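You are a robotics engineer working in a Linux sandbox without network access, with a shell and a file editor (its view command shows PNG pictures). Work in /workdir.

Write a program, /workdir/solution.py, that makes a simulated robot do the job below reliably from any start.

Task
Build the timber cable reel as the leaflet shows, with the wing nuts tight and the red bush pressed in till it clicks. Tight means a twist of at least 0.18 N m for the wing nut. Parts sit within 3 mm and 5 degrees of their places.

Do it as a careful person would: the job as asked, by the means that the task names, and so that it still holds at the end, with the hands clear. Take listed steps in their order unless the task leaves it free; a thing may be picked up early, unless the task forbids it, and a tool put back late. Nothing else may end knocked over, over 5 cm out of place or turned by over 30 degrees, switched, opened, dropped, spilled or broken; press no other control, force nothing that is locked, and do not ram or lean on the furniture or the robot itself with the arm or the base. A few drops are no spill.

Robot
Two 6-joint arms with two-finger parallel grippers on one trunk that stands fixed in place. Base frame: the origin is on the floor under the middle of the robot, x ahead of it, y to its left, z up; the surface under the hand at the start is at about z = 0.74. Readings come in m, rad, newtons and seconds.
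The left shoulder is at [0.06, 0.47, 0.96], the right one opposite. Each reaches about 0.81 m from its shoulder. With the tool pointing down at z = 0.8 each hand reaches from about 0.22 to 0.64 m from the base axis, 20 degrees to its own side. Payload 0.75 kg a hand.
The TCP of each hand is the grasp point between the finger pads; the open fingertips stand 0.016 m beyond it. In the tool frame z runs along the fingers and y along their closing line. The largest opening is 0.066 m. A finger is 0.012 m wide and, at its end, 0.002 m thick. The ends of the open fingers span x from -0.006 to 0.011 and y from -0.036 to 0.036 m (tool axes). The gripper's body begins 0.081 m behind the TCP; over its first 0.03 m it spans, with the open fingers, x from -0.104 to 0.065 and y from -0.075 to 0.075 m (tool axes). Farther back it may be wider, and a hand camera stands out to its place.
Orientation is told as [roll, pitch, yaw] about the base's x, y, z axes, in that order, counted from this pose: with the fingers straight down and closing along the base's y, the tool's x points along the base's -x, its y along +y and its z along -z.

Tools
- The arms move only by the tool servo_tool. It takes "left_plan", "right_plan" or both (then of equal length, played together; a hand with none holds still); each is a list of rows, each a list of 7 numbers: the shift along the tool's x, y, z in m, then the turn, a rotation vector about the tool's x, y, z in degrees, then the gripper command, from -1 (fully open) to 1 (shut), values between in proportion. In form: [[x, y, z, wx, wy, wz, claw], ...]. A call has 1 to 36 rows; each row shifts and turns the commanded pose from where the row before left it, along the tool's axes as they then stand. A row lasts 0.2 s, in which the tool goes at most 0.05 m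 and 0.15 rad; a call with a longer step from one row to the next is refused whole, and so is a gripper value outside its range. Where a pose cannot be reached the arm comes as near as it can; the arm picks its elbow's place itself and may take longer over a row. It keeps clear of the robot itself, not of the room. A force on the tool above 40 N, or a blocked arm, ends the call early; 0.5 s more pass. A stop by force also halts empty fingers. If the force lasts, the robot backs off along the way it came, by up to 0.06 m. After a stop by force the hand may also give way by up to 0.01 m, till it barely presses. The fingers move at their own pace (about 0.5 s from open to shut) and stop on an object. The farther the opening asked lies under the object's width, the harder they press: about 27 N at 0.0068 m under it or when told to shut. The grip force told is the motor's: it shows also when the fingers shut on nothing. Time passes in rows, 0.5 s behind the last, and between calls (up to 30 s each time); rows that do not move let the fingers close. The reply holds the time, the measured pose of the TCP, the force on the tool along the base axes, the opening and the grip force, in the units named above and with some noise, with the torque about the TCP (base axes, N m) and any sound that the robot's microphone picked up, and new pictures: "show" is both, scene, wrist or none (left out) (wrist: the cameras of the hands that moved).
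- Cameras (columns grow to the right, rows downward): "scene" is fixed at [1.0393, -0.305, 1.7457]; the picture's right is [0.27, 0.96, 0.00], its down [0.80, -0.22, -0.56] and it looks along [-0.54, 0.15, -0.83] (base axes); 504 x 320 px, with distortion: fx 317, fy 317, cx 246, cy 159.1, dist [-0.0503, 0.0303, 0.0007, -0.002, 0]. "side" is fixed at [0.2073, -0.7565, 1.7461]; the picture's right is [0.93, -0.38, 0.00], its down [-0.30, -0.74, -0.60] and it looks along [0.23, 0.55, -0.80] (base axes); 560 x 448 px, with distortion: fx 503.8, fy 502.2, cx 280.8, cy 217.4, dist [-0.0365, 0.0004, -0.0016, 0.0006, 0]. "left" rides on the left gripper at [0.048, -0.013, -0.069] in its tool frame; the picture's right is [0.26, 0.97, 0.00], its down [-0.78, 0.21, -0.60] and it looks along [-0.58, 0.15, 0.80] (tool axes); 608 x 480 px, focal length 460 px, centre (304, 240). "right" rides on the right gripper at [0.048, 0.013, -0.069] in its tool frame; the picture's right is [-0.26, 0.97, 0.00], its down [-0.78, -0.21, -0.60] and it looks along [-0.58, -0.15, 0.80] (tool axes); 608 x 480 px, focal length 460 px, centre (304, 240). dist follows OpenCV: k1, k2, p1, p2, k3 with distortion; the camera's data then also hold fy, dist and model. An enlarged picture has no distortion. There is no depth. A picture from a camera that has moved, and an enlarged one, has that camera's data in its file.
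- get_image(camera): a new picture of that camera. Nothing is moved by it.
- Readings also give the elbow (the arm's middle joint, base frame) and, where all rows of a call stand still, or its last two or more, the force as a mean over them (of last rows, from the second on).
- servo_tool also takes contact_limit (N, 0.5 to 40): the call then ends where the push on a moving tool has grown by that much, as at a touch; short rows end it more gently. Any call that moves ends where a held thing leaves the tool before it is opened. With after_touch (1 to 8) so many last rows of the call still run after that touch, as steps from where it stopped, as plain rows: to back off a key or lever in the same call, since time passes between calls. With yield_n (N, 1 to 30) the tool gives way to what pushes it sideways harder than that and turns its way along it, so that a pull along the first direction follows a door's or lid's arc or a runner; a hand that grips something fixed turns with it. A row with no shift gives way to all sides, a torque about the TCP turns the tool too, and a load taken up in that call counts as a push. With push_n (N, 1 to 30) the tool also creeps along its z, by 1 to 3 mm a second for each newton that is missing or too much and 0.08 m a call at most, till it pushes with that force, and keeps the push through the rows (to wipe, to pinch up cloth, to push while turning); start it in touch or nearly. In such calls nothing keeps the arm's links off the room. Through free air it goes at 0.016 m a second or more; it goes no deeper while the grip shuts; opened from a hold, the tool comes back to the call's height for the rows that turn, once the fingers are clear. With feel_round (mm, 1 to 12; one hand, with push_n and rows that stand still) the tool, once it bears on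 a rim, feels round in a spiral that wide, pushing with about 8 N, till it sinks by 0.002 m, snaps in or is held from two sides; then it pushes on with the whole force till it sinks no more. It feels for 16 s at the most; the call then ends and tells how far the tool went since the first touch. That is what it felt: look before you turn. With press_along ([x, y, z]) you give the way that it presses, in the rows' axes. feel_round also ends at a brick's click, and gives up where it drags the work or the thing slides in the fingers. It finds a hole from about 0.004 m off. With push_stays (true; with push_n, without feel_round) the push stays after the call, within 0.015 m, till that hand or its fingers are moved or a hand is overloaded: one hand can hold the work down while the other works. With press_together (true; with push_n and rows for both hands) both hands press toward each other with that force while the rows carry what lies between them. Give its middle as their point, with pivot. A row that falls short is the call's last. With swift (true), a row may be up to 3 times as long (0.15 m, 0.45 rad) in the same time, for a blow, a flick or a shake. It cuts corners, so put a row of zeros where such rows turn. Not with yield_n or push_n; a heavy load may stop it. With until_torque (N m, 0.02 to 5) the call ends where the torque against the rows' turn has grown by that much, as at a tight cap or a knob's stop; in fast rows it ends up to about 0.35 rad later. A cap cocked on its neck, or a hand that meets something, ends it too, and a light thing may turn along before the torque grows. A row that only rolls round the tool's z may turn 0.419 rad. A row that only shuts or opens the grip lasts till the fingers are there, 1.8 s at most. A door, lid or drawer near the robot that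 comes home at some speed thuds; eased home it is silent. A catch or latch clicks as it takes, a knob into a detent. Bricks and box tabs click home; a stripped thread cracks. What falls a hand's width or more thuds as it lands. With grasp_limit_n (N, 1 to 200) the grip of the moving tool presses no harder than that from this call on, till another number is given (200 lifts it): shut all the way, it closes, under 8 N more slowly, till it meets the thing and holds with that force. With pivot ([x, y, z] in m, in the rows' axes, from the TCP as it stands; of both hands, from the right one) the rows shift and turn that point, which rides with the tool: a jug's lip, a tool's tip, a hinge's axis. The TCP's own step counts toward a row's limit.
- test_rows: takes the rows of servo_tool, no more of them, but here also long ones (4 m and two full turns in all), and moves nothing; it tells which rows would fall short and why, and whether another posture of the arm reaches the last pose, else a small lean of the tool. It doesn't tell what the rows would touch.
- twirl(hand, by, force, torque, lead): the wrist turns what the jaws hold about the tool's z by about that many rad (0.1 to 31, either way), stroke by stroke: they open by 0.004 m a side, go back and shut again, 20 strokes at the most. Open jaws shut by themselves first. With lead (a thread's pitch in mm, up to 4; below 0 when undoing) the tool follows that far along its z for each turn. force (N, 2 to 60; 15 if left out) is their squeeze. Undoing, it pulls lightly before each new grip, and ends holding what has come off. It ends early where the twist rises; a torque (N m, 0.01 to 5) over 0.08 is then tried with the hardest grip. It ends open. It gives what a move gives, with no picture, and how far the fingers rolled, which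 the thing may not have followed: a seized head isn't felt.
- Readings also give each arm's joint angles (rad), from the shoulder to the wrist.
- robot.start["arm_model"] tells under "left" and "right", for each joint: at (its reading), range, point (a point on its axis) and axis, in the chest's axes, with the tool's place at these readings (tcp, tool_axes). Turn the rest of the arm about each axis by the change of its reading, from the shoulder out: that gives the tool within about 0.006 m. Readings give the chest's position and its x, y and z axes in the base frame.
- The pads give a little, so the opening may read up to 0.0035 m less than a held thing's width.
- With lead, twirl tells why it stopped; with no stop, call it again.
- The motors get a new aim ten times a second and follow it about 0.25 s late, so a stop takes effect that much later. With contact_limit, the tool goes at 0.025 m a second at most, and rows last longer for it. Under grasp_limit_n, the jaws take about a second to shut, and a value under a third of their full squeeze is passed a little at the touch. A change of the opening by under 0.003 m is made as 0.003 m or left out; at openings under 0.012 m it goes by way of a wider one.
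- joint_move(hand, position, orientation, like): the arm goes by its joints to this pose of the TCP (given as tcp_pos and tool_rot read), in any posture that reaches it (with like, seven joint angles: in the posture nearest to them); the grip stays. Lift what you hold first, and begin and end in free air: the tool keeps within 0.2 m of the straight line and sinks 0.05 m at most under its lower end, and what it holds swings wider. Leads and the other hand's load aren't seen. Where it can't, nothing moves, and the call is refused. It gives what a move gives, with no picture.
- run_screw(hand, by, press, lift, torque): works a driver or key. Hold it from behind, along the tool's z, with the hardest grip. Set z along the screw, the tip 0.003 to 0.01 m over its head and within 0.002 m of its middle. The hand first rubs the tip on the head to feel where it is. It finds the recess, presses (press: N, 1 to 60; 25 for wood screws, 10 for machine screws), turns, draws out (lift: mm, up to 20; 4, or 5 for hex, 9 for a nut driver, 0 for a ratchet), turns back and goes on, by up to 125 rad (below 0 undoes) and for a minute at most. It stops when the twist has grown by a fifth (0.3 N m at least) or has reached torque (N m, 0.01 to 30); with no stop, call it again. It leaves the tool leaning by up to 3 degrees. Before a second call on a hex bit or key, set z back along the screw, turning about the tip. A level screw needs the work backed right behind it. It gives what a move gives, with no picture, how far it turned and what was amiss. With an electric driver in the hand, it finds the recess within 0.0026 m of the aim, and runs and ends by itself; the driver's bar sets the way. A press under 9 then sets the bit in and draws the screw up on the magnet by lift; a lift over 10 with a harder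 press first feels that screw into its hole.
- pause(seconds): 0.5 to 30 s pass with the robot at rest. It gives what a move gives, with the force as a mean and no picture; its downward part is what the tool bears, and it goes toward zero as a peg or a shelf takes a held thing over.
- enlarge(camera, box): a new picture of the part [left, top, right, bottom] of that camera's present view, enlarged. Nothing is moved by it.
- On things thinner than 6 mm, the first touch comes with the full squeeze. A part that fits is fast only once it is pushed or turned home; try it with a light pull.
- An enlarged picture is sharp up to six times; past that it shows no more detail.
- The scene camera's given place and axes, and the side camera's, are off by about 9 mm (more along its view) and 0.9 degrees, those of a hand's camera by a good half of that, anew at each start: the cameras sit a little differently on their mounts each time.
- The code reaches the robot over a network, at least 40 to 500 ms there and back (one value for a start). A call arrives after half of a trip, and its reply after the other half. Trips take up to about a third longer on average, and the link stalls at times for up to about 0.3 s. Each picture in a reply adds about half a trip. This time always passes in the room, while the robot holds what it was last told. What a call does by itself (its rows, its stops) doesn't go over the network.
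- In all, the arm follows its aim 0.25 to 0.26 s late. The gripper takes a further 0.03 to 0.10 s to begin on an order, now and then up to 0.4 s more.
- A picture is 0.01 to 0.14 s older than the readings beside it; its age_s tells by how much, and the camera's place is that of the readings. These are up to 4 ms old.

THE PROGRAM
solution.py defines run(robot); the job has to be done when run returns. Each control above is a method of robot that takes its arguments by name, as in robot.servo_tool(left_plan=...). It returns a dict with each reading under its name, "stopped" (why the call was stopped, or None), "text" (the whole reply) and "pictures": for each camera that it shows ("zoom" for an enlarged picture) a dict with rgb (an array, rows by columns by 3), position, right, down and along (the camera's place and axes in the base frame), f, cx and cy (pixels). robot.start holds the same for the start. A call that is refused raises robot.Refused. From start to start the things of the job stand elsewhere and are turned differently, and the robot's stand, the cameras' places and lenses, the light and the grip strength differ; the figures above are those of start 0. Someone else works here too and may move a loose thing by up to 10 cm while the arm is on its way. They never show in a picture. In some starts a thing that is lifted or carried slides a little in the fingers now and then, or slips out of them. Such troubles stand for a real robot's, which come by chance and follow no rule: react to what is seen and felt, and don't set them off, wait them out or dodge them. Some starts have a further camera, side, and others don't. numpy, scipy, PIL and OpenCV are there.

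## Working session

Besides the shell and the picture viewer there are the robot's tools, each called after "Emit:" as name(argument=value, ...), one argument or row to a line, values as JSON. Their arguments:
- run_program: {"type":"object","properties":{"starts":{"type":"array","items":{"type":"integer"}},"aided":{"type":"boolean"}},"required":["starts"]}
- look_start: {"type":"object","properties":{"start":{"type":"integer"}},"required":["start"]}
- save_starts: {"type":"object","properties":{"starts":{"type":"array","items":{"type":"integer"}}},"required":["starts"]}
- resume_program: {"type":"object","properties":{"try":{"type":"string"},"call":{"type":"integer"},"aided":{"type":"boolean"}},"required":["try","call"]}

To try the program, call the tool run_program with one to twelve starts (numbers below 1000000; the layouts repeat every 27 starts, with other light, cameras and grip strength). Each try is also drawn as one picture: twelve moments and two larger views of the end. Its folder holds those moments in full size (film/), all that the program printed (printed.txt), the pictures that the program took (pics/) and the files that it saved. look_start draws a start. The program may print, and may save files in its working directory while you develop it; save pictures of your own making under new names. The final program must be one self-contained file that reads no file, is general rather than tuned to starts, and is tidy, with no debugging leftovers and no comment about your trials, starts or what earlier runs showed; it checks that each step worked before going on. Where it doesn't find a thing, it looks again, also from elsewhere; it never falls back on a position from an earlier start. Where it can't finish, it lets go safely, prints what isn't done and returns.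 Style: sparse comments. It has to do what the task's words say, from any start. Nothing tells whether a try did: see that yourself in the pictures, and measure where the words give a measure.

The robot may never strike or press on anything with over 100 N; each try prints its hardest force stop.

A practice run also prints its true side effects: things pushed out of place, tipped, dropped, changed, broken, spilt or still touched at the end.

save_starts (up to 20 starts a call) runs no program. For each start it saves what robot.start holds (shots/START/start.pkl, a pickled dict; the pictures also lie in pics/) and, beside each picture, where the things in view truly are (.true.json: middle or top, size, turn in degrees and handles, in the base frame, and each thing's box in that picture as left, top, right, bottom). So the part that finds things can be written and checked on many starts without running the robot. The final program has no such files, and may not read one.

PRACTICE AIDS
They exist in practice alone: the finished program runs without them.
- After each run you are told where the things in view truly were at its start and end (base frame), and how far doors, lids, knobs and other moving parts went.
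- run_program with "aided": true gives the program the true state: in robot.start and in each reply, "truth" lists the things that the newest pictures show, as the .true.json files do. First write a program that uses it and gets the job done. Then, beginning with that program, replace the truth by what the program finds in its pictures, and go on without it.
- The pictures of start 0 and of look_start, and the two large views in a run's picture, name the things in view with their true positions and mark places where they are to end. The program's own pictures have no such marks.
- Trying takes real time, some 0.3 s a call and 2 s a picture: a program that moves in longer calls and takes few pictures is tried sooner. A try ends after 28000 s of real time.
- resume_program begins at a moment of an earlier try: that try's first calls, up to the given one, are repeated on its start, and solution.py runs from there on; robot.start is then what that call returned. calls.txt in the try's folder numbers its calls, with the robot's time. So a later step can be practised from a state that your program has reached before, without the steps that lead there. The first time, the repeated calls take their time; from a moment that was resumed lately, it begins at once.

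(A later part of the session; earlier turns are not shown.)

```bash
cd /workdir && cat src/c_vision.py src/d_parts.py
```

```text
# ---------------------------------------------------------------- seeing

class Shape:
    """A part as edge samples, round sides and convex solids, in its own frame."""

    def __init__(self, step):
        self.step, self.points, self.along = step, np.zeros((0, 3)), np.zeros((0, 3))
        self.facing, self.rounds, self.solids, self.hulls = np.zeros((0, 3)), [], [], []

    def add(self, points, along, facing=None):
        """With facing (outward, upward), the samples show only from that side."""
        self.points, self.along = np.vstack([self.points, points]), np.vstack([self.along, along])
        self.facing = np.vstack([self.facing, facing[0] * np.cross(along, Z) + facing[1] * Z if facing else 0 * along])
        return self

    def line(self, a, b, step=None, facing=None):
        a, b = np.array(a, float), np.array(b, float)
        n = int(norm(b - a) / (step or self.step)) + 1
        return self.add(a + (b - a) * ((np.arange(n) + 0.5) / n)[:, None], np.tile(unit(b - a), (n, 1)), facing)

    def loop(self, corners, step=None, facing=None):
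        for a, b in zip(corners, np.roll(corners, -1, 0)):
            self.line(a, b, step, facing)
        return self

    def ring(self, r, z, centre=(0, 0, 0), step=None, facing=None):
        points = polygon(r, z, max(10, int(2 * np.pi * r / (step or self.step))))
        return self.add(points + centre, unit(np.cross(Z, points)), facing)

    def solid(self, corners):
        planes = np.unique(np.round(ConvexHull(corners).equations, 7), axis=0)
        middle = np.mean(corners, axis=0)
        self.solids.append((planes, middle, np.linalg.norm(corners - middle, axis=1).max()))
        return self.bulk(corners)

    def bulk(self, corners):
        """A convex piece that is in the hand's way but hides no edges."""
        self.hulls.append(np.asarray(corners))
        return self

    def drum(self, r, low, high, centre=(0, 0, 0), sides=True):
        if sides:
            self.rounds.append((r, low, high, np.array(centre, float)))
        return self.solid(cylinder(r, low, high) + centre)

    def edges(self, eye):
        """The samples that the part itself does not hide from eye."""
        front = ((eye - self.points) * self.facing).sum(1) >= 0
        points, along = [self.points[front]], [self.along[front]]
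        for r, low, high, centre in self.rounds:
            span = norm((eye - centre)[:2])
            if span > 1.2 * r:
                n = int((high - low) / self.step) + 2
                heights = np.outer(low + (high - low) * (np.arange(n) + 0.5) / n, Z)
                for side in (-1, 1):
                    points.append(centre + r * heading(bearing(eye - centre) + side * np.arccos(r / span)) + heights)
                    along.append(np.tile(Z, (n, 1)))
        points, along = np.vstack(points), np.vstack(along)
        seen = ~self.hides(eye, points, -0.15 * MM)
        return points[seen], along[seen]

    def hides(self, eye, points, margin):
        hidden, rays = np.zeros(len(points), bool), points - eye
        directions = unit(rays)
        for planes, middle, radius in self.solids:
            near = np.flatnonzero((directions @ (middle - eye)) ** 2 > norm(middle - eye) ** 2 - (radius + 0.003) ** 2)
            if len(near):
                slope = rays[near] @ planes[:, :3].T + 1e-12
                t = (margin - planes[:, 3] - planes[:, :3] @ eye) / slope
                enter, leave = np.where(slope < 0, t, 0).max(1), np.where(slope > 0, t, 1).min(1)
                hidden[near] |= enter < np.minimum(leave, 1)
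        return hidden


def polygon(r, z, n, phase=0.0):
    a = phase + np.arange(n) * 2 * np.pi / n
    return np.stack([r * np.cos(a), r * np.sin(a), np.full(n, z)], 1)


def cylinder(r, low, high):
    return np.vstack([polygon(r, z, 24 if r < 0.05 else 48) for z in (low, high)])


def box(xs, ys, zs):
    return np.array([(x, y, z) for x in xs for y in ys for z in zs]) * MM


def sample(image, uv):
    flat_uv = np.asarray(uv, np.float32).reshape(-1, 2)
    n = len(flat_uv)
    grid = np.vstack([flat_uv, np.zeros((1024 - n % 1024, 2), np.float32)]).reshape(-1, 1024, 2)
    values = cv2.remap(image, grid, None, cv2.INTER_LINEAR, borderMode=cv2.BORDER_REPLICATE)
    return values.reshape((-1,) + image.shape[2:])[:n].reshape(np.shape(uv)[:-1] + image.shape[2:])


def blur(image, sigma):
    return cv2.GaussianBlur(image.astype(np.float32), (0, 0), sigma)


class View:
    """A picture with the pose of its camera."""

    def __init__(self, picture, arm=None):
        self.rgb, self.f, self.arm, self.wide = picture['rgb'], picture['f'], arm, False
        self.centre = np.array([picture['cx'], picture['cy']]) - 0.5
        self.size = np.array(self.rgb.shape[1::-1])
        self.open, self.grains, self.hues = self.inside(), {}, {}
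        if arm is None:
            self.camera = camera_pose(picture)
            K = np.array([[self.f, 0, self.centre[0]], [0, self.f, self.centre[1]], [0, 0, 1]])
            lens = K.copy()
            lens[1, 1] = picture.get('fy', self.f)
            self.rgb = cv2.undistort(self.rgb, lens, np.array(picture.get('dist', np.zeros(5))), None, K)
        else:
            self.q, self.load, self.width = arm.q, arm.load, arm.width
            self.refresh()

    def inside(self):
        return np.pad(np.ones(self.size[::-1] - 6, np.float32), 3)

    def soft(self):
        return blur(np.sqrt(self.rgb.astype(np.float32)), 0.7)

    def shed(self):
        """Frees the memory of what can be worked out again."""
        vars(self).pop('soft', None)
        self.grains, self.hues = {}, {}

    def refresh(self):
        """Places the camera by the arm's newest calibration, and masks the fingers."""
        self.tool = self.arm.true(self.q, self.load)
        self.camera = self.tool @ self.arm.mount()
        mask = np.zeros(self.rgb.shape[:2], np.uint8)
        for corners in fingers(FINGER_SHADE, self.width):
            cv2.fillConvexPoly(mask, cv2.convexHull(self.project(put(self.tool, corners)).astype(np.int32)), 1)
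        self.open = self.inside() * (1 - cv2.dilate(mask, np.ones((self.arm.doubt,) * 2, np.uint8)))

    @property
    def eye(self):
        return at(self.camera)

    def project(self, points):
        p = (points - self.eye) @ self.camera[:3, :3]
        return p[..., :2] / np.maximum(p[..., 2:], 0.004) * self.f + self.centre

    def ray(self, uv):
        d = (np.asarray(uv, float) - self.centre) / self.f
        return np.concatenate([d, np.ones(d.shape[:-1] + (1,))], -1) @ self.camera[:3, :3].T

    def on_level(self, uv, z):
        d = self.ray(uv)
        return self.eye + d * ((z - self.eye[2]) / np.minimum(d[..., 2:], -1e-3))

    def shows(self, points, others=()):
        points = np.asarray(points, float)
        seen = sample(self.open, np.clip(self.project(points), -5, 2000)) > 0.5
        for shape, T in others:
            seen &= ~shape.hides(put(inv(T), self.eye), put(inv(T), points.reshape(-1, 3)), 0.7 * MM).reshape(seen.shape)
        return seen

    def edges(self, shape, T, others=()):
        """The part's edge samples that this picture should show."""
        points, along = shape.edges(put(inv(T), self.eye))
        seen = self.shows(put(T, points), others)
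        return points[seen], along[seen]

    def across(self, points, along):
        uv = self.project(points)
        t = unit(self.project(points + along * 1e-4) - uv)
        return uv, np.stack([t[..., 1], -t[..., 0]], -1)

    def search(self, uv, normals, reach):
        """Offset and strength of the best edge along each normal."""
        step = 0.5 if reach < 8 else 1.0
        offsets = np.arange(-reach - 2 * step, reach + 2.01 * step, step)
        spots = uv[:, None] + offsets[:, None] * normals[:, None]
        side = 1.2 * np.stack([-normals[:, 1], normals[:, 0]], 1)[:, None]
        profile = sample(self.soft, np.stack([spots - side, spots, spots + side])).mean(0)
        g = np.linalg.norm(profile[:, 2:] - profile[:, :-2], axis=2) / (2 * step)
        offsets = offsets[2:-2]
        peaks = (g[:, 1:-1] >= g[:, 2:]) & (g[:, 1:-1] > g[:, :-2])
        score = peaks * np.minimum(g[:, 1:-1], 1.2) * np.exp(-0.5 * (offsets / (0.8 * reach)) ** 2)
        best, rows = score.argmax(1), np.arange(len(uv))
        a, b, c = g[rows, best], g[rows, best + 1], g[rows, best + 2]
        fine = np.clip(0.5 * (a - c) / np.minimum(a - 2 * b + c, -1e-6), -1, 1)
        return offsets[best] + fine * step, b * (score.max(1) > 0)

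    def grain(self, sigma):
        """Edge directions with their angle doubled, strong and faint edges weighing nearly alike."""
        if sigma not in self.grains:
            soft = blur(self.soft, 0.7)
            gx, gy = (cv2.Sobel(soft, cv2.CV_32F, *d, scale=0.125) for d in ((1, 0), (0, 1)))
            field = np.stack([(gx * gx - gy * gy).sum(2), 2 * (gx * gy).sum(2)], -1)
            field *= (self.open / (np.linalg.norm(field, axis=2) + 0.025))[..., None]
            self.grains[sigma] = blur(field, sigma) * max(1.0, sigma / 1.5) ** 0.5
        return self.grains[sigma]

    def scan(self, shape, T, shifts, sigma, others=(), most=150):
        """Summed agreement of the part's edges with the picture at each shift, and their number."""
        points, along = shape.edges(put(inv(T), self.eye))
        points, along = put(T, points), along @ T[:3, :3].T
        keep = np.ones(len(points), bool)
        for other, U in others:
            keep &= ~other.hides(put(inv(U), self.eye), put(inv(U), points), 0.0)
        stride = keep.sum() // most + 1
        points, along = points[keep][::stride], along[keep][::stride]
        if not len(points):
            return np.zeros(len(shifts)), np.zeros(len(shifts))
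        n = self.across(points, along)[1]
        wanted = np.stack([n[:, 0] ** 2 - n[:, 1] ** 2, 2 * n[:, 0] * n[:, 1]], 1)
        uv = np.clip(self.project(points + shifts[:, None]), -5, 2000)
        seen = sample(self.open, uv)
        return ((sample(self.grain(sigma), uv) * wanted).sum(2) * seen).sum(1), seen.sum(1) + 0.15 * len(points)

    def hue(self, name):
        """Where the picture has the colour of wood or of brightly lit wood, or is red or blue."""
        if not self.hues:
            r, g, b = np.moveaxis(blur(self.rgb, 1.0), 2, 0)
            total = r + g + b + 30
            self.hues = {'wood': ((r - b) / total > np.where(r > 215, 0.085, 0.12)) & (g > 0.56 * r) & (g > 1.15 * b),
                         'pale': (r > 160) & (r > 1.15 * b) & (g > 1.14 * b),
                         'red': ((r - g) / total > 0.24) & (g - b < 0.25 * (r - g)),
                         'blue': ((b - r) / total > 0.17) & ((b - g) / total > 0.11)}
        return self.hues[name] * self.open


class Fit:
    """A part's pose found from its edges: T, how many samples were in view and the share that agree."""

    def __init__(self, views, shape, T, spread, reaches=(6, 3, 2), others=(), axes=None, prior=None, pivot=(0, 0, 0),
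                 blunt=1):
        prior = T if prior is None else prior
        about = np.block([[np.eye(3), -skew(prior[:3, :3] @ pivot)], [np.zeros((3, 3)), np.eye(3)]])
        weigh = np.diag(1 / np.array(spread)) @ np.kron(np.eye(2), np.eye(3) if axes is None else axes.T)
        middle, weighed = pose(pivot), weigh @ about
        self.seen, self.share = 0, 0.0
        for reach in reaches:
            pairs = []
            for view in views:
                points, along = view.edges(shape, T, others)
                if len(points):
                    uv, normals = view.across(put(T, points), along @ T[:3, :3].T)
                    offset, strength = view.search(uv, normals, reach)
                    trust = strength ** 4 / (strength ** 4 + 0.2 ** 4)
                    pairs.append((view, points, uv + offset[:, None] * normals, normals, trust))
            if not pairs:
                break
            trust = np.concatenate([pair[4] for pair in pairs])
            for scale in (reach / 2, reach / 4, max(reach / 6, 0.45)):
                J, miss = (np.concatenate(part) for part in zip(*[self.linearise(T, *pair[:4]) for pair in pairs]))
                weights = trust / (1 + (miss / scale) ** 2) ** 2 / max(scale, 0.7 * blunt) ** 2
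                pull = J.T @ (weights * miss) + weighed.T @ weigh @ gap(prior @ middle, T @ middle)
                T = nudge(T, np.linalg.solve(J.T @ (J * weights[:, None]) + weighed.T @ weighed, pull))
            self.seen = len(miss)
            self.share = float(np.mean(trust * (np.abs(miss) < 1.0)))
        self.T = T

    @staticmethod
    def linearise(T, view, points, found, normals):
        points = put(T, points)
        p = (points - view.eye) @ view.camera[:3, :3]
        xy = p[:, :2] / p[:, 2:]
        g = np.c_[normals, -(normals * xy).sum(1)] * (view.f / p[:, 2:]) @ view.camera[:3, :3].T
        return np.c_[g, np.cross(points - at(T), g)], ((found - xy * view.f - view.centre) * normals).sum(1)


def ranged(T, prior, point, eye, spread, axes=np.eye(3)):
    """T slid along the line of sight toward the prior, since size tells the range only roughly."""
    sight, off = unit(put(T, point) - eye), put(T, point) - put(prior, point)
    a, b = sight @ axes / spread, off @ axes / spread
    return moved(T, sight * np.clip(-(a @ b) / (a @ a + (2.2 * MM) ** -2), -4 * MM, 4 * MM))


def square(reach, step):
    side = np.arange(-round(reach / step), round(reach / step) + 1) * step
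    return np.stack(np.broadcast_arrays(side[:, None], side, 0.0), -1).reshape(-1, 3)


def best_pose(views, shape, poses, shifts, sigma, others=()):
    """The score and pose, of all poses under all shifts, whose edges agree best with the pictures."""
    best = -1.0, poses[0]
    for T in poses:
        total, count = np.sum([view.scan(shape, T, shifts, sigma, others) for view in views], axis=0)
        score = total / np.maximum(count, 1)
        if score.max() > best[0]:
            best = float(score.max()), moved(T, shifts[score.argmax()])
    return best


# ---------------------------------------------------------------- the hand

HALF_TIP = 4.8 * MM
KNUCKLE = np.array([(-32, 0, -45), (-32, 11, -45), (21, 3, -45), (21, 28, -45)]) * MM
FINGER = np.vstack([box((-0.85, 8.7), (0, 1.65), (15.7,)), KNUCKLE])
FINGER_SHADE = np.vstack([FINGER, KNUCKLE - Z * 17 * MM])


def fingers(points, width):
    return [(points + Y * width / 2) * (1, side, 1) for side in (-1, 1)]


def skin(corners, step):
    """Points on the faces of a convex body."""
    found = []
    for a, b, c in corners[ConvexHull(corners).simplices]:
        n = int(max(norm(b - a), norm(c - a), norm(c - b)) / step * 1.5) + 1
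        found += [a + (b - a) * i / n + (c - a) * j / n for i in range(n + 1) for j in range(n + 1 - i)]
    found = np.vstack([corners, found])
    return found[np.union1d(np.arange(len(corners)), np.unique(np.round(found / step), axis=0, return_index=True)[1])]


def finger_edges():
    """The outline of the open fingers' ends, as their own camera sees it."""
    shape = Shape(2 * MM)
    ends = np.array([(9, 1.65, 15.7), (15.15, 14.4, -14.3), (-1, 0, 15.7), (-11.15, 2.67, -14.3), (9, 0, 15.7)]) * MM
    for points in fingers(ends, OPENING):
        shape.line(points[0], points[1]).line(points[2], points[3]).line(points[2], points[4], 1 * MM)
    return shape, np.vstack(fingers(ends[[2, 4]], OPENING))


FINGER_EDGES, FINGER_TIPS = finger_edges()
FINGER_SKIN = skin(FINGER, 4 * MM)
PALM_SKIN = np.vstack([skin(piece, 12 * MM) for piece in (
    box((-27, 17), (-75, 75), (-75, -105)), box((38, 64), (-36, 36), (-68, -100)),
    box((-112, -30), (-30, 30), (-96, -145)), cylinder(42 * MM, -0.24, -0.1))])
KNUCKLE_SKIN = skin(box((-28, 21), (0, 24), (-45, -75)), 10 * MM)


class Grasp:
    """The tool's pose on a part, with the pads on contact and the fingertips bite beyond it.

    In a sure hold the opening reads no more than give under the width."""

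    def __init__(self, contact, closing, pointing, width, bite, room=6 * MM, cost=0.0, aside=0.0, give=4.7 * MM):
        R = np.stack([np.cross(closing, pointing), closing, pointing], 1)
        self.T = pose(contact - R @ (PAD + aside, 0, TIP - bite), R)
        self.contact, self.width, self.cost, self.give = np.asarray(contact, float), width, cost, give
        self.opening = min(width + 2 * room, OPENING)
        self.tilt = float(np.arccos(np.clip(-pointing[2], -1, 1)))


def low_grasp(contact, closing, down, tilt, width, depth, **more):
    """A leaning grasp whose lowest fingertip corner is that deep under the contact."""
    s, c, off = abs(np.sin(tilt)), np.cos(tilt), HALF_TIP * max(1 - abs(tilt) / 0.7, 0)
    return Grasp(contact, closing, rot(closing * tilt) @ down, width, depth * c - off * s,
                 aside=np.sign(tilt) * (off * c + depth * s - HALF_TIP), **more)


def fan(closings, tilts):
    """Closing and pointing directions, leaning from straight down about the closing line."""
    return [(n, rot(n * tilt * DEG) @ -Z, tilt * DEG) for n in closings for tilt in tilts]


AROUND = [heading(a) for a in np.arange(0, 360, 30) * DEG]


# ---------------------------------------------------------------- the parts (origins at their feet)

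PLY, FLOOR, ROD_TOP = 16 * MM, 7 * MM, 126 * MM
DECK = 114 * MM
RIM_RADIUS = 120.25 * MM
THREAD, PITCH, SPIGOT = 6.7 * MM, 1.25 * MM, 7.5 * MM
RODS = polygon(56 * MM, 0, 4, np.pi / 4)


class Rest:
    """A way to lie on a flat top, with the outline seen from above at that level."""

    def __init__(self, T, level, outlines, span=0, step=15, play=None, rocks=((0, 0, 0),)):
        self.T, self.level, self.yaws = T, level, np.arange(0, span or 1, step) * DEG
        self.play, self.rocks = np.array(play or ((-12, -6, 0, 6, 12) if span else (0,))) * DEG, np.array(rocks) * DEG
        self.extent = float(np.linalg.norm(outlines[0][:, :2], axis=1).max())
        self.outline = Shape(max(1.2 * MM, self.extent / 30))
        for corners in outlines:
            self.outline.loop(corners * (1, 1, 0))


class Kind:
    def __init__(self, name, count, shape, colour, weight, rests, grasps, is_round=False, close_up=None):
        self.name, self.count, self.shape, self.colour, self.weight = name, count, shape, colour, weight
        self.rests, self.grasps, self.is_round, self.close_up = rests, grasps, is_round, close_up or shape
        corners = np.vstack(shape.hulls)
        self.middle = (corners.min(0) + corners.max(0)) / 2
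        self.radius = float(np.linalg.norm(corners - self.middle, axis=1).max())
        self.skin = np.vstack([skin(hull, max(8 * MM, self.radius / 6)) for hull in shape.hulls])


def annulus(outer, inner):
    return [polygon(outer, 0, 24), polygon(inner, 0, 16)[::-1]]


def oblong(length, width):
    return [np.array([(1, 1, 0), (-1, 1, 0), (-1, -1, 0), (1, -1, 0)]) * (length, width, 0) / 2]


def octagon(apothem, z):
    return polygon(apothem / np.cos(np.pi / 8), z, 8)


def rod_end(shape, rod, low, top):
    return shape.ring(2.8 * MM, top, rod, 1.2 * MM).drum(3.9 * MM, low, top - 3 * MM, rod).bulk(
        cylinder(4 * MM, low, top) + rod)


def lower_flange():
    shape = Shape(7 * MM).ring(RIM_RADIUS, PLY, step=4 * MM).ring(83.3 * MM, PLY).loop(octagon(61.9 * MM, PLY))
    shape.ring(81.4 * MM, 13.8 * MM, facing=(-1, 0.7)).ring(81.4 * MM, FLOOR, facing=(-1, -0.15))
    shape.loop(octagon(63.8 * MM, 13.8 * MM), facing=(1, 0.7)).loop(octagon(63.8 * MM, FLOOR), facing=(1, -0.15))
    shape.ring(14.5 * MM, PLY, step=4 * MM).ring(10.4 * MM, FLOOR, step=4 * MM, facing=(-1, 0))
    for rod in RODS:
        rod_end(shape, rod, 99 * MM, ROD_TOP).drum(3.9 * MM, PLY, 99 * MM, rod, sides=False)
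    return shape.bulk(cylinder(RIM_RADIUS, 0, PLY))


def upper_flange():
    shape = Shape(3 * MM).ring(RIM_RADIUS, PLY, step=5 * MM).ring(RIM_RADIUS, 0.3 * MM, step=8 * MM, facing=(1, -0.1))
    shape.ring(20 * MM, 31.6 * MM).ring(13.25 * MM, 31.6 * MM).ring(20 * MM, PLY, facing=(1, -0.1))
    arrow = np.array([(-24, 99.8), (8, 99.8), (8, 105), (26, 97), (8, 89), (8, 94.2), (-24, 94.2)])
    for k, rod in enumerate(RODS):
        shape.ring(4.6 * MM, PLY, rod, 1.5 * MM)
        shape.loop(put(flat(0, 0, PLY, k * np.pi / 2), np.c_[arrow, np.zeros(7)] * MM), 6 * MM)
    shape.drum(20 * MM, PLY, 31.6 * MM).drum(RIM_RADIUS, 0, PLY, sides=False)
    grasps = [Grasp(Z * 25 * MM, n, a, 40 * MM, 6.5 * MM - 5 * MM * abs(tilt), 9 * MM)
              for n, a, tilt in fan(AROUND, (0, -15, 15, 30))]
    rest = Rest(np.eye(4), PLY, [polygon(RIM_RADIUS, 0, 48)], play=range(-45, 45, 3))
    return Kind('upper flange', 1, shape, 'wood', 3.5, [rest], grasps)


def tube():
    length = 114 * MM
    shape = Shape(5 * MM).drum(12.9 * MM, 0, length).ring(12.9 * MM, 0.7 * MM, step=3 * MM, facing=(1, -0.1))
    for z, up in ((length, 1), (0, -1)):
        shape.ring(12.2 * MM, z, step=2 * MM, facing=(0, up)).ring(10.4 * MM, z, step=2 * MM, facing=(0, up))
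    rests = [Rest(np.eye(4), length, [polygon(10 * MM, 0, 24)[::-1]]),
             Rest(pose((-length / 2, 0, 13 * MM), rot(Y * np.pi / 2)), 13 * MM, oblong(length, 24 * MM), 180, 5)]
    grasps = [Grasp(Z * (length - 12 * MM), n, a, 26 * MM, 8 * MM, 8 * MM)
              for n, a, _ in fan(AROUND, (0, -15, 15, -30, 30, -45, 45, -60, 60, -75, 75))]
    return Kind('tube', 1, shape, 'steel', 1.0, rests, grasps, True)


def stave_profile(inset, z):
    a = np.linspace(-1, 1, 9) * np.arcsin((30.4 * MM - 1.2 * inset) / (81.5 * MM - inset))
    back = [heading(b) * (81.5 * MM - inset) - X * 73.05 * MM for b in a]
    face = [np.array([inset - 8.45 * MM, side * (26.05 * MM - 0.67 * inset), 0]) for side in (1, -1)]
    return np.array(back + face) + Z * z


def stave():
    """Its x points out of the reel, through the rounded back."""
    top, shoulder, foot = stave_profile(0.65 * MM, 0.1), stave_profile(0, 98.4 * MM), stave_profile(0, 1.2 * MM)
    shape = Shape(4 * MM).loop(top, 2.5 * MM, (-1, -0.45)).loop(shoulder, 2.5 * MM, (1, 0.45))
    close_up = Shape(2 * MM).loop(top, 1.5 * MM).loop(shoulder, 1.2 * MM, (1, 0.45))
    for version in (shape, close_up):
        version.loop(foot, facing=(1, 0)).solid(np.vstack([top, shoulder, stave_profile(0, 0)]))
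        for k in (0, 8, 9, 10):
            version.line(foot[k], shoulder[k])
    rests = [Rest(np.eye(4), 99 * MM, [shoulder], 360, 10)]
    for side, level, width in ((-1, 10.5 * MM, 60 * MM), (1, 16 * MM, 52 * MM)):
        T = pose((-side * 0.05, 0, 8.1 * MM), rot(Y * side * np.pi / 2))
        rests.append(Rest(T, level, oblong(0.1, width), 180, 5))
    # Leaning forward, the hand's camera sees the stave's foot.
    grasps = [Grasp(Z * 89 * MM, n, a, 16.2 * MM, 7 * MM, cost=1.2 * (tilt <= 0))
              for n, a, tilt in fan((X, -X), range(-75, 76, 15))]
    grasps += [Grasp((2 * MM, 0, 80 * MM), n, a, 59.7 * MM, 3 * MM, cost=1.5)
               for n, a, tilt in fan((Y, -Y), range(-90, 91, 15)) if abs(tilt) > 0.7]
    return Kind('stave', 8, shape, 'wood', 0.4, rests, grasps, close_up=close_up)


def washer():
    shape = Shape(1.5 * MM).ring(11.7 * MM, 4 * MM).ring(5.15 * MM, 4 * MM).drum(12 * MM, 0, 4 * MM, sides=False)
    shape.ring(12 * MM, 0.3 * MM, step=3 * MM, facing=(1, -0.1))
    grasps = [low_grasp(Z * 2 * MM, n, -Z, tilt, 24 * MM, 2 * MM, give=2.9 * MM)
              for n, _, tilt in fan(AROUND, (0, -15, 15, -30, 30, 40))]
    return Kind('washer', 4, shape, 'steel', 0.1, [Rest(np.eye(4), 4 * MM, annulus(11.7 * MM, 5.15 * MM))], grasps, True)


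def wing_nut():
    """Its x runs along the wings."""
    wing = np.array([(7.7, 2.7), (14, 7), (17, 14), (16, 20), (12.4, 21), (5.8, 10)]) * MM
    shape = Shape(1.6 * MM).ring(7.9 * MM, 0.5 * MM).ring(7.9 * MM, 9.5 * MM).drum(7.9 * MM, 0, 10 * MM)
    shape.ring(5.1 * MM, 10 * MM, facing=(0, 1)).ring(5.1 * MM, 0, facing=(0, -1))
    for side in (-1, 1):
        faces = [np.c_[side * wing[:, 0], np.full(6, y), wing[:, 1]] for y in (-1.75 * MM, 1.75 * MM)]
        shape.solid(np.vstack(faces))
        for face in faces:
            for a, b in zip(face, face[1:]):
                shape.line(a, b)
    half = np.c_[np.vstack([(7.9 * MM, 0), wing]) - (0, 10.5 * MM), np.zeros(7)]
    lying = pose((0, -10.5 * MM, 8 * MM), rot(-X * np.pi / 2))
    rests = [Rest(np.eye(4), 10 * MM, annulus(7.7 * MM, 5.1 * MM), 180, play=range(-90, 90, 6)),
             Rest(lying, 10 * MM, [np.vstack([half, half[::-1] * (-1, 1, 1)])], 360, 15,
                  rocks=[Z * roll for roll in range(-20, 21, 10)] + [X * -30])]
    grasps = [Grasp(Z * 14.5 * MM, n, a, 34 * MM, bite * MM, 5 * MM, cost, give=2 * MM)
              for bite, cost in ((4.5, 0), (1.5, 1)) for n, a, _ in fan((X, -X), range(-135, 136, 15))]
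    # A lying nut that is hard to get at is taken by the barrel's ends, or slantwise.
    holds = [((0, -4.5, 5), Z, 10, 3.5, 1.5)]
    for hand in (-1, 1):
        holds += [((4 * hand, 0, 10), unit(Z + 1.11 * hand * X), 31, 4, 1.8), ((0, -4, 5), unit(Z + 1.5 * hand * X), 17.5, 2.5, 3)]
    grasps += [low_grasp(np.array(contact) * MM, side * n, Y, tilt * DEG, width * MM, depth * MM, room=5 * MM, cost=cost)
               for contact, n, width, depth, cost in holds for side in (-1, 1) for tilt in range(-45, 46, 15)]
    grasps += [Grasp(Z * 6 * MM, n, -Z, 16 * MM, 4 * MM, aside=-2 * MM) for n in (Y, -Y)]
    return Kind('wing nut', 4, shape, 'steel', 0.1, rests, grasps)


def bush():
    top = 14.5 * MM
    shape = Shape(2.5 * MM).ring(19.2 * MM, top).ring(10 * MM, top, facing=(0, 1)).drum(19.2 * MM, 7.5 * MM, top)
    shape.ring(19.2 * MM, 7.5 * MM, facing=(1, -0.1)).drum(12.8 * MM, 0, 7.5 * MM, sides=False)
    grasps = [Grasp(Z * 11.5 * MM, n, a, 38.4 * MM, 3 * MM, 7 * MM) for n, a, _ in fan(AROUND, (0, -15, 15, -30, 30, 45))]
    return Kind('bush', 1, shape, 'red', 0.1, [Rest(np.eye(4), top, annulus(19.2 * MM, 10 * MM))], grasps, True)


RIM = Shape(5 * MM).ring(RIM_RADIUS, PLY)
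OUTLINE = Shape(5 * MM).ring(RIM_RADIUS, PLY, facing=(-1, 0)).ring(RIM_RADIUS, 0.5 * MM, facing=(1, 0))
LOWER = lower_flange()
KINDS = TUBE, STAVE, UPPER, WASHER, NUT, BUSH = tube(), stave(), upper_flange(), washer(), wing_nut(), bush()
SMALL = WASHER, NUT, BUSH
BY_BARREL = NUT.grasps[-2:]
ON_COLLAR = [Grasp(Z * 14.5 * MM, n, -Z, 27 * MM, 0, 0) for n in AROUND]
BY_WINGS = Grasp(Z * 14.5 * MM, X, -Z, 34 * MM, 6.5 * MM, 5 * MM, aside=-PAD)
```

```bash
cd /workdir && cat src/e_calib.py src/f_site.py
```

```text
# ---------------------------------------------------------------- calibration

ERROR_SPREAD = np.r_[np.full(6, 0.035), 3.5 * MM, 3.5 * MM, 9 * MM, np.full(3, 0.008), 0.002, 0.004, 0.006, 0.006]
LOOSE = [0.05, 0.05, 0.02, 0.06, 0.06, 0.1]


def in_wood(view):
    """The view with only the wood showing."""
    plain = copy.copy(view)
    plain.soft, plain.grains = np.repeat(3 * blur(view.hue('wood'), 1.5)[..., None], 3, 2), {}
    return plain


def rough_lower(view, T, reach):
    """The lower flange from a guess within reach, by a camera whose pose is not trusted."""
    plain = in_wood(view)
    T = best_pose([plain], OUTLINE, [T], square(reach, 5 * MM), 5)[1]
    T = Fit([plain], OUTLINE, T, [0.05, 0.05, 0.015, 0.04, 0.04, 0.01], (20, 10, 5)).T
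    T = Fit([view], RIM, T, LOOSE, (5, 3, 2)).T
    turns = [best_pose([view], LOWER, [T @ flat(0, 0, 0, a)], np.zeros((1, 3)), 3) for a in np.arange(-45, 45, 2) * DEG]
    U = max(turns, key=first)[1]
    starts = [(U @ flat(0, 0, 0, a), reaches) for a in (0, -0.04, 0.04) for reaches in ((3, 2, 2), (10, 6, 4, 2.5, 2))]
    return max((Fit([view], LOWER, U, LOOSE, reaches) for U, reaches in starts), key=lambda fit: fit.share)


class Calibration:
    """Works out the errors of both arms' readings from their sightings of the lower flange."""

    def __init__(self, arms, flange):
        self.arms, self.flange, self.sightings, self.tips = arms, flange, {}, {}

    def add(self, view, T):
        if not self.sightings:
            self.flange = flat(T[0, 3], T[1, 3], BENCH, yaw_of(T))
        self.sightings[view] = inv(view.camera) @ T

    def add_fingers(self, views):
        """Notes in which directions the camera has its own open fingertips."""
        view, arm = copy.copy(views[0]), views[0].arm
        view.soft, view.grains = np.median([view.soft for view in views[:9]], axis=0), {}
        view.camera, view.open, axes = arm.lens, view.inside(), arm.lens[:3, :3]
        ranges = [pose(axes[:, 2] * d * MM) for d in range(-30, 31, 3)]
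        T = best_pose([view], FINGER_EDGES, ranges, square(13 * MM, 0.7 * MM) @ axes.T, 3)[1]
        fit = Fit([view], FINGER_EDGES, T, ERROR_SPREAD[6:12], (8, 5, 3, 2), axes=axes, prior=np.eye(4), pivot=view.eye)
        log('  fingers', round(fit.share, 2), fit.seen, at(inv(arm.lens) @ inv(fit.T) @ arm.lens) * 1e3)
        if fit.share > 0.7:
            self.tips[arm] = unit(put(inv(arm.lens) @ fit.T, FINGER_TIPS))

    def misses(self, arms):
        out = []
        for view, seen in self.sightings.items():
            if view.arm in arms:
                T = view.arm.true(view.q, view.load) @ view.arm.mount() @ seen
                d = gap(T @ flat(0, 0, PLY), self.flange @ flat(0, 0, PLY))
                d[5] = wrap(d[5], np.pi / 4)
                out.append(d / np.array([0.4 * MM, 0.4 * MM, 0.5 * MM, 0.004, 0.004, 0.005]))
        return np.array(out)

    def solve(self):
        """Only both arms together tell how each is turned about its base."""
        arms = [arm for arm in self.arms if any(view.arm is arm for view in self.sightings)]

        def residuals(p):
            for k, arm in enumerate(arms):
                arm.error = p[3 + 16 * k:19 + 16 * k].copy()
            self.flange = flat(p[0], p[1], BENCH, p[2])
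            tips = [(unit(put(inv(arm.mount()), FINGER_TIPS)) - self.tips[arm]).ravel() / 0.002 for arm in self.tips]
            return np.concatenate(tips + [arm.error / ERROR_SPREAD for arm in arms] + [self.misses(arms).ravel()])

        start = np.concatenate([self.flange[:2, 3], [yaw_of(self.flange)]] + [arm.error for arm in arms])
        scale = np.concatenate([np.full(3, 0.01)] + [ERROR_SPREAD] * len(arms))
        if arms:
            residuals(least_squares(residuals, start, x_scale=scale, loss='soft_l1', f_scale=3, ftol=1e-4, max_nfev=20).x)

    def revise(self, views):
        """Fits the flange anew in each picture, beginning where all of them together put it."""
        for view in views:
            view.refresh()
        trials = [[Fit([view], LOWER, self.flange @ flat(0, 0, 0, turn), LOOSE, (5, 3, 2, 2)) for view in views]
                  for turn in (0, np.pi / 4)]
        turned = int(np.argmax([sum(fit.share for fit in fits) for fits in trials]))
        self.flange = self.flange @ flat(0, 0, 0, turned * np.pi / 4)
        for view, fit in zip(views, trials[turned]):
            self.sightings.pop(view, None)
            view.shed()
            if fit.share > 0.68 and fit.seen > 150:
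                self.sightings[view] = inv(view.camera) @ fit.T

    def stations(self, arm, room, count, seed):
        """Postures to see the flange from that together tell most about the arm's errors."""
        rng, found, target = np.random.default_rng(seed), [], at(self.flange) + Z * 0.03
        for _ in range(4000):
            R = rot(np.r_[rng.normal(size=2) * 0.45, 0]) @ downward(rng.uniform(-np.pi, np.pi))
            T = arm.viewpoint(target, R, rng.uniform(0.27, 0.42), 130)
            steep = unit(at(T @ arm.lens) - target)[2] > 0.68 and R[2, 2] < -0.6
            q = arm.solve(T, 0.08) if steep and T[2, 3] > 0.97 and 0.24 < T[0, 3] < 0.56 else None
            if len(found) == 70:
                break
            if q is not None and room.cost(T, OPENING) == 0:
                _, axes, points = arm.chain(q)
                found.append((q, np.vstack([np.cross(axes, target - points).T / MM, axes.T / 0.008])))
        known, chosen = np.diag(np.r_[np.full(6, 0.035), 0.03, 0.03, 1e-4, 1e-3, 1e-3, 0.1] ** -2.0), []
        for _ in range(min(count, len(found))):
            gains = [np.c_[J, np.diag([1 / MM] * 3 + [125] * 3)] for _, J in found]
            best = int(np.argmax([np.linalg.slogdet(known + J.T @ J)[1] for J in gains]))
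            known += gains[best].T @ gains[best]
            chosen.append(found.pop(best)[0])
        chosen.sort(key=lambda q: q[5], reverse=bool(arm.q[5] > 0))
        return chosen


# ---------------------------------------------------------------- finding parts

WORK_LOW, WORK_HIGH = np.array([0.14, -0.84]), np.array([0.9, 0.76])


class Part:
    """A loose part and where it was seen."""

    def __init__(self, kind, T, rest, score=1.0):
        self.kind, self.T, self.rest, self.score = kind, T, rest, score
        self.failed, self.hops, self.begun = [], 0, None

    @property
    def middle(self):
        return put(self.T, self.kind.middle)

    @property
    def support(self):
        return (self.T @ inv(self.rest.T))[2, 3]

    def variants(self):
        """Its pose, turned and rocked as far as an outline seen from above leaves open."""
        middle = pose(self.kind.middle)
        rocked = [self.T @ middle @ pose(R=rot(rock)) for rock in self.rest.rocks]
        return [nudge(T, np.r_[np.zeros(5), yaw]) @ inv(middle) for T in rocked for yaw in self.rest.play]

    def seated(self, seen, support):
        """The resting pose on that support which is nearest to a seen pose."""
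        R = seen[:3, :3] @ self.rest.T[:3, :3].T
        T = flat(0, 0, support, np.arctan2(R[1, 0] - R[0, 1], R[0, 0] + R[1, 1])) @ self.rest.T
        return moved(T, (put(seen, self.kind.middle) - put(T, self.kind.middle)) * (1, 1, 0))


def from_above(view, image, low, cell, size, z):
    """The image laid on the level z, with rows along x and columns along y."""
    R, t = view.camera[:3, :3].T, np.r_[low, z] - view.eye
    K = np.array([[view.f, 0, view.centre[0]], [0, view.f, view.centre[1]], [0, 0, 1]])
    H = K @ R @ np.stack([Y * cell, X * cell, t], 1)
    rows, columns = np.ogrid[:size[0], :size[1]]
    ahead = H[2, 0] * columns + H[2, 1] * rows + H[2, 2] > 0.02
    laid = cv2.warpPerspective(image, H, (int(size[1]), int(size[0])), flags=cv2.INTER_LINEAR | cv2.WARP_INVERSE_MAP)
    return laid * (ahead[..., None] if laid.ndim == 3 else ahead)


def outline_matches(view, kind, rest, support, window=None, count=6):
    """Poses at which a top of this outline is brighter than what lies round it."""
    cell, z = np.clip(rest.extent / 16, 1 * MM, 3 * MM), support + rest.level
    reach = 1.25 * (view.eye[2] - z)
    border = view.on_level(np.array([(0, 0), (1, 0), (0, 1), (1, 1)]) * view.size, z)[:, :2]
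    low = np.max([WORK_LOW, view.eye[:2] - reach, border.min(0) - kind.radius] + ([window[0]] if window else []), 0)
    high = np.min([WORK_HIGH, view.eye[:2] + reach, border.max(0) + kind.radius] + ([window[1]] if window else []), 0)
    size = ((high - low) / cell).astype(int)
    if size.min() < 20:
        return []
    bright = np.log(view.rgb.max(2).astype(np.float32) + 12)
    laid = blur(from_above(view, blur(bright, max(0.5, 0.4 * cell * view.f / reach)), low, cell, size, z), 0.7)
    slope = np.stack([cv2.Sobel(laid, cv2.CV_32F, *d, scale=0.125) for d in ((0, 1), (1, 0))], -1)
    shown = cv2.erode(from_above(view, view.open, low, cell, size, z).astype(np.float32), np.ones((3, 3)))
    slope = blur(slope * (shown / (np.linalg.norm(slope, axis=2) + 0.03))[..., None], 0.9)
    half = int(rest.extent / cell) + 2
    scores = []
    for yaw in rest.yaws:
        R = rot(Z * yaw)
        kernel = np.zeros((2 * half + 1, 2 * half + 1, 2), np.float32)
        spots = np.round((rest.outline.points @ R.T)[:, :2] / cell).astype(int) + half
        np.add.at(kernel, tuple(spots.T), (np.cross(Z, rest.outline.along) @ R.T)[:, :2] / len(spots))
        scores.append(sum(cv2.filter2D(slope[..., k], -1, kernel[..., k], borderType=cv2.BORDER_CONSTANT) for k in (0, 1)))
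    best = np.max(scores, axis=0)
    peaks = np.argwhere((best > 0.33) & (best == cv2.dilate(best, np.ones((half + 1,) * 2))))
    peaks = sorted(map(tuple, peaks), key=lambda peak: -best[peak])[:count]
    return [(flat(*(low + np.array(peak) * cell), support, rest.yaws[np.argmax([s[peak] for s in scores])]) @ rest.T,
             float(best[peak])) for peak in peaks]


def wooden_discs(view):
    """Middles of the flanges without a blue hub, for a camera whose pose is only roughly known."""
    cell = 8 * MM
    size = ((WORK_HIGH - WORK_LOW) / cell).astype(int)
    wood, blue, shown = (from_above(view, blur(mask, 1.5), WORK_LOW, cell, size, BENCH + PLY).astype(np.float32)
                         for mask in (view.hue('wood'), view.hue('blue'), view.open))
    radii = np.hypot(*np.ogrid[-20:21, -20:21]) * cell

    def share(mask, zone):
        kernel = (zone / zone.sum()).astype(np.float32)
        return cv2.filter2D(mask, -1, kernel) / np.maximum(cv2.filter2D(shown, -1, kernel), 0.6)

    score = share(wood, radii < 0.112) - share(wood, (radii > 0.13) & (radii < 0.16)) - 10 * share(blue, radii < 0.06)
    peaks = np.argwhere((score > 0.55) & (score == cv2.dilate(score, np.ones((25, 25)))))
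    return [(score[tuple(peak)], flat(*(WORK_LOW + peak * cell), BENCH)) for peak in peaks]


def has_colour(view, kind, rest, T):
    """Whether the top of the part, at that pose, has the colour that it should."""
    top = rest.outline.points + np.cross(Z, rest.outline.along) * min(rest.extent / 9, 3 * MM) + Z * rest.level
    points = put(T @ inv(rest.T), top)
    uv = view.project(points[view.shows(points)])
    if len(uv) < 0.5 * len(points):
        return False
    if kind is UPPER:
        hub = view.project(put(T, polygon(16.5 * MM, 31 * MM, 20)))
        return sample(view.hue('blue'), hub).mean() > 0.3
    wood, pale, red, blue = (sample(view.hue(name), uv) for name in ('wood', 'pale', 'red', 'blue'))
    return {'wood': np.maximum(wood, pale).mean() > 0.6, 'red': red.mean() > 0.6,
            'steel': (wood + red + blue).mean() < 0.5}[kind.colour]


def find_parts(views, kind, rests, supports, window=None, others=()):
    """The parts of that kind in the pictures, the surest first."""
    found = []
    for view in views:
        for rest, support in itertools.product(rests, supports):
            for T, match in outline_matches(view, kind, rest, support, window, kind.count + 2):
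                if has_colour(view, kind, rest, T):
                    T = best_pose([view], kind.shape, Part(kind, T, rest).variants(), square(2 * MM, 1 * MM), 2, others)[1]
                    fit = Fit([view], kind.shape, T, [4 * MM, 4 * MM, 3 * MM, 0.015, 0.015, 0.1], (5, 3, 2), others)
                    part = Part(kind, fit.T, rest, match * fit.share)
                    part.T = part.seated(fit.T, support)
                    found += [part] * (part.score > 0.3 and fit.seen > 20)
        view.shed()
    parts, apart = [], min(kind.radius, 16 * MM) * 1.1
    for part in sorted(found, key=lambda part: -part.score):
        twin = next((other for other in parts if norm((other.middle - part.middle)[:2]) < apart), None)
        if twin is None:
            parts.append(part)
        elif twin.rest is part.rest and norm(twin.middle - part.middle) < 6 * MM:
            twin.score += 0.15 * part.score
    return sorted(parts, key=lambda part: -part.score)


# ---------------------------------------------------------------- the bench and what stands on it

CELL = 2 * MM
TRUNK_EDGE = np.array([0.189, 0.854])
GRID = np.round((WORK_HIGH - WORK_LOW) / CELL).astype(int)
CELLS = np.stack(np.meshgrid(*(WORK_LOW[k] + np.arange(GRID[k]) * CELL for k in (0, 1)), indexing='ij'), -1)
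RACK_FLOOR, RACK_TOP, BOARD_TOP = 6 * MM, 20 * MM, 8 * MM
RACK = Shape(1).bulk(box((-93, 93), (-111, 111), (0, 6))).bulk(box((-79, 79), (-96, 96), (0, 20)))
BOARD = Shape(1).bulk(box((-24, 81), (-111, 111), (0, 8)))
for across in (-0.09, -0.03, 0.03, 0.09):
    BOARD.bulk(cylinder(7 * MM, 0, 15.5 * MM) + Y * across).bulk(cylinder(3 * MM, 0, 14.5 * MM) + (0.06, across, 0))


def cell_of(points):
    index = np.minimum(np.maximum((np.asarray(points)[..., :2] - WORK_LOW) / CELL + 0.5, 0), GRID - 1).astype(int)
    return index[..., 0], index[..., 1]


def grown(image, radius):
    n = 2 * int(round(radius / CELL)) + 1
    return cv2.dilate(image, cv2.getStructuringElement(cv2.MORPH_ELLIPSE, (n, n)))


def depth_in(mask):
    return cv2.distanceTransform(mask.astype(np.uint8), cv2.DIST_L2, 5) * CELL


def largest(mask):
    count, labels, stats, _ = cv2.connectedComponentsWithStats(mask.astype(np.uint8))
    return labels == 1 + np.argmax(stats[1:, 4]) if count > 1 else mask


def distance_to(point):
    return np.linalg.norm(CELLS - point[:2], axis=2)


def paint(things):
    """The height over the bench of (shape, pose) pairs."""
    heights = np.zeros(GRID, np.float32)
    hulls = [put(T, hull) for shape, T in things for hull in shape.hulls]
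    for hull in sorted(hulls, key=lambda hull: hull[:, 2].max()):
        outline = np.round((hull[:, 1::-1] - WORK_LOW[::-1]) / CELL * 16).astype(np.int32)
        cv2.fillConvexPoly(heights, cv2.convexHull(outline), float(hull[:, 2].max() - BENCH), shift=4)
    return heights


class Bench:
    """Where the bench top was seen, and how high the leaflet stands."""

    def __init__(self):
        self.plain, self.tints = np.zeros(GRID), {}

    def laid(self, view):
        colours = from_above(view, blur(view.rgb, 1.5), WORK_LOW, CELL, GRID, BENCH)
        near = distance_to(view.eye) < 1.3 * (view.eye[2] - BENCH)
        r, g, b = np.moveaxis(np.log(blur(colours, 1.0) + 4), 2, 0)
        return np.stack([g - r, g - b], -1), g, near & (from_above(view, view.open, WORK_LOW, CELL, GRID, BENCH) > 0.99)

    def learn_tint(self, views, flange):
        """The bench's colour for one camera, from round the lower flange."""
        ring = np.abs(distance_to(at(flange)) - 0.145) < 0.012
        samples = np.vstack([tint[ring & shown] for tint, _, shown in map(self.laid, views)])
        counts = [(np.abs(samples - tint).max(1) < 0.03).sum() for tint in samples[::50]]
        self.tints[views[0].arm] = samples[::50][np.argmax(counts)]

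    def add(self, view):
        tint, light, shown = self.laid(view)
        off = np.abs(tint - self.tints[view.arm]).max(2)
        if (shown & (off < 0.05)).sum() > 1500:
            light = light - np.median(light[shown & (off < 0.05)])
            self.plain += shown & (off < 0.06) & (light > -0.55) & (light < 0.35)

    def top(self, footprints):
        """The cells that are bench, given those on which known things stand."""
        known = (self.plain > 0) | (grown(footprints.astype(np.uint8), 10 * MM) > 0)
        return largest(depth_in(depth_in(~known) < 6 * MM) > 10 * MM)

    @staticmethod
    def leaflet(top):
        """The leaflet leans back from the front of the large notch that it hides in the bench top."""
        flanked = (np.cumsum(top, axis=1) > 0) & (np.cumsum(top[:, ::-1], axis=1) > 0)[:, ::-1]
        core = largest(depth_in(~top & flanked & (CELLS[..., 0] > 0.4)) > 30 * MM).astype(np.uint8)
        if core.any():
            cv2.fillConvexPoly(core, cv2.convexHull(cv2.findNonZero(core)), 1)
        notch = (grown(core, 28 * MM) > 0) | (grown(core, 46 * MM) > 0) & ~top
        return np.minimum(np.cumsum(np.cumsum(notch, axis=0) > 0, axis=0) * CELL * 3.5, 0.34).astype(np.float32) * (notch | ~top)


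class Room:
    """The room that a hand has above a map of heights."""

    def __init__(self, heights):
        self.layers = {margin: grown(heights, margin * MM) + BENCH for margin in (2, 6, 10, 20)}

    def over(self, points, margin):
        return float((points[:, 2] - self.layers[margin][cell_of(points)]).min())

    def cost(self, T, opening):
        """How tight it is for the hand at T; infinite where it would touch."""
        tips, body = hand_at(T, opening)
        if self.over(tips, 2) < -0.4 * MM or self.over(body, 6) < 3 * MM:
            return np.inf
        return (0.8 * (self.over(tips, 6) < -0.4 * MM) + 0.2 * (self.over(tips, 10) < -0.4 * MM)
                + 0.6 * (self.over(body, 10) < 8 * MM) + 0.2 * (self.over(body, 20) < 14 * MM))


def meets_trunk(T, opening, margin=0.0):
    return T[0, 3] < 0.46 and (np.vstack(hand_at(T, opening))[:, ::2] < TRUNK_EDGE + margin).all(1).any()


def hand_at(T, opening):
    return (put(T, np.vstack(fingers(FINGER_SKIN, opening))),
            put(T, np.vstack([PALM_SKIN] + fingers(KNUCKLE_SKIN, opening))))
```

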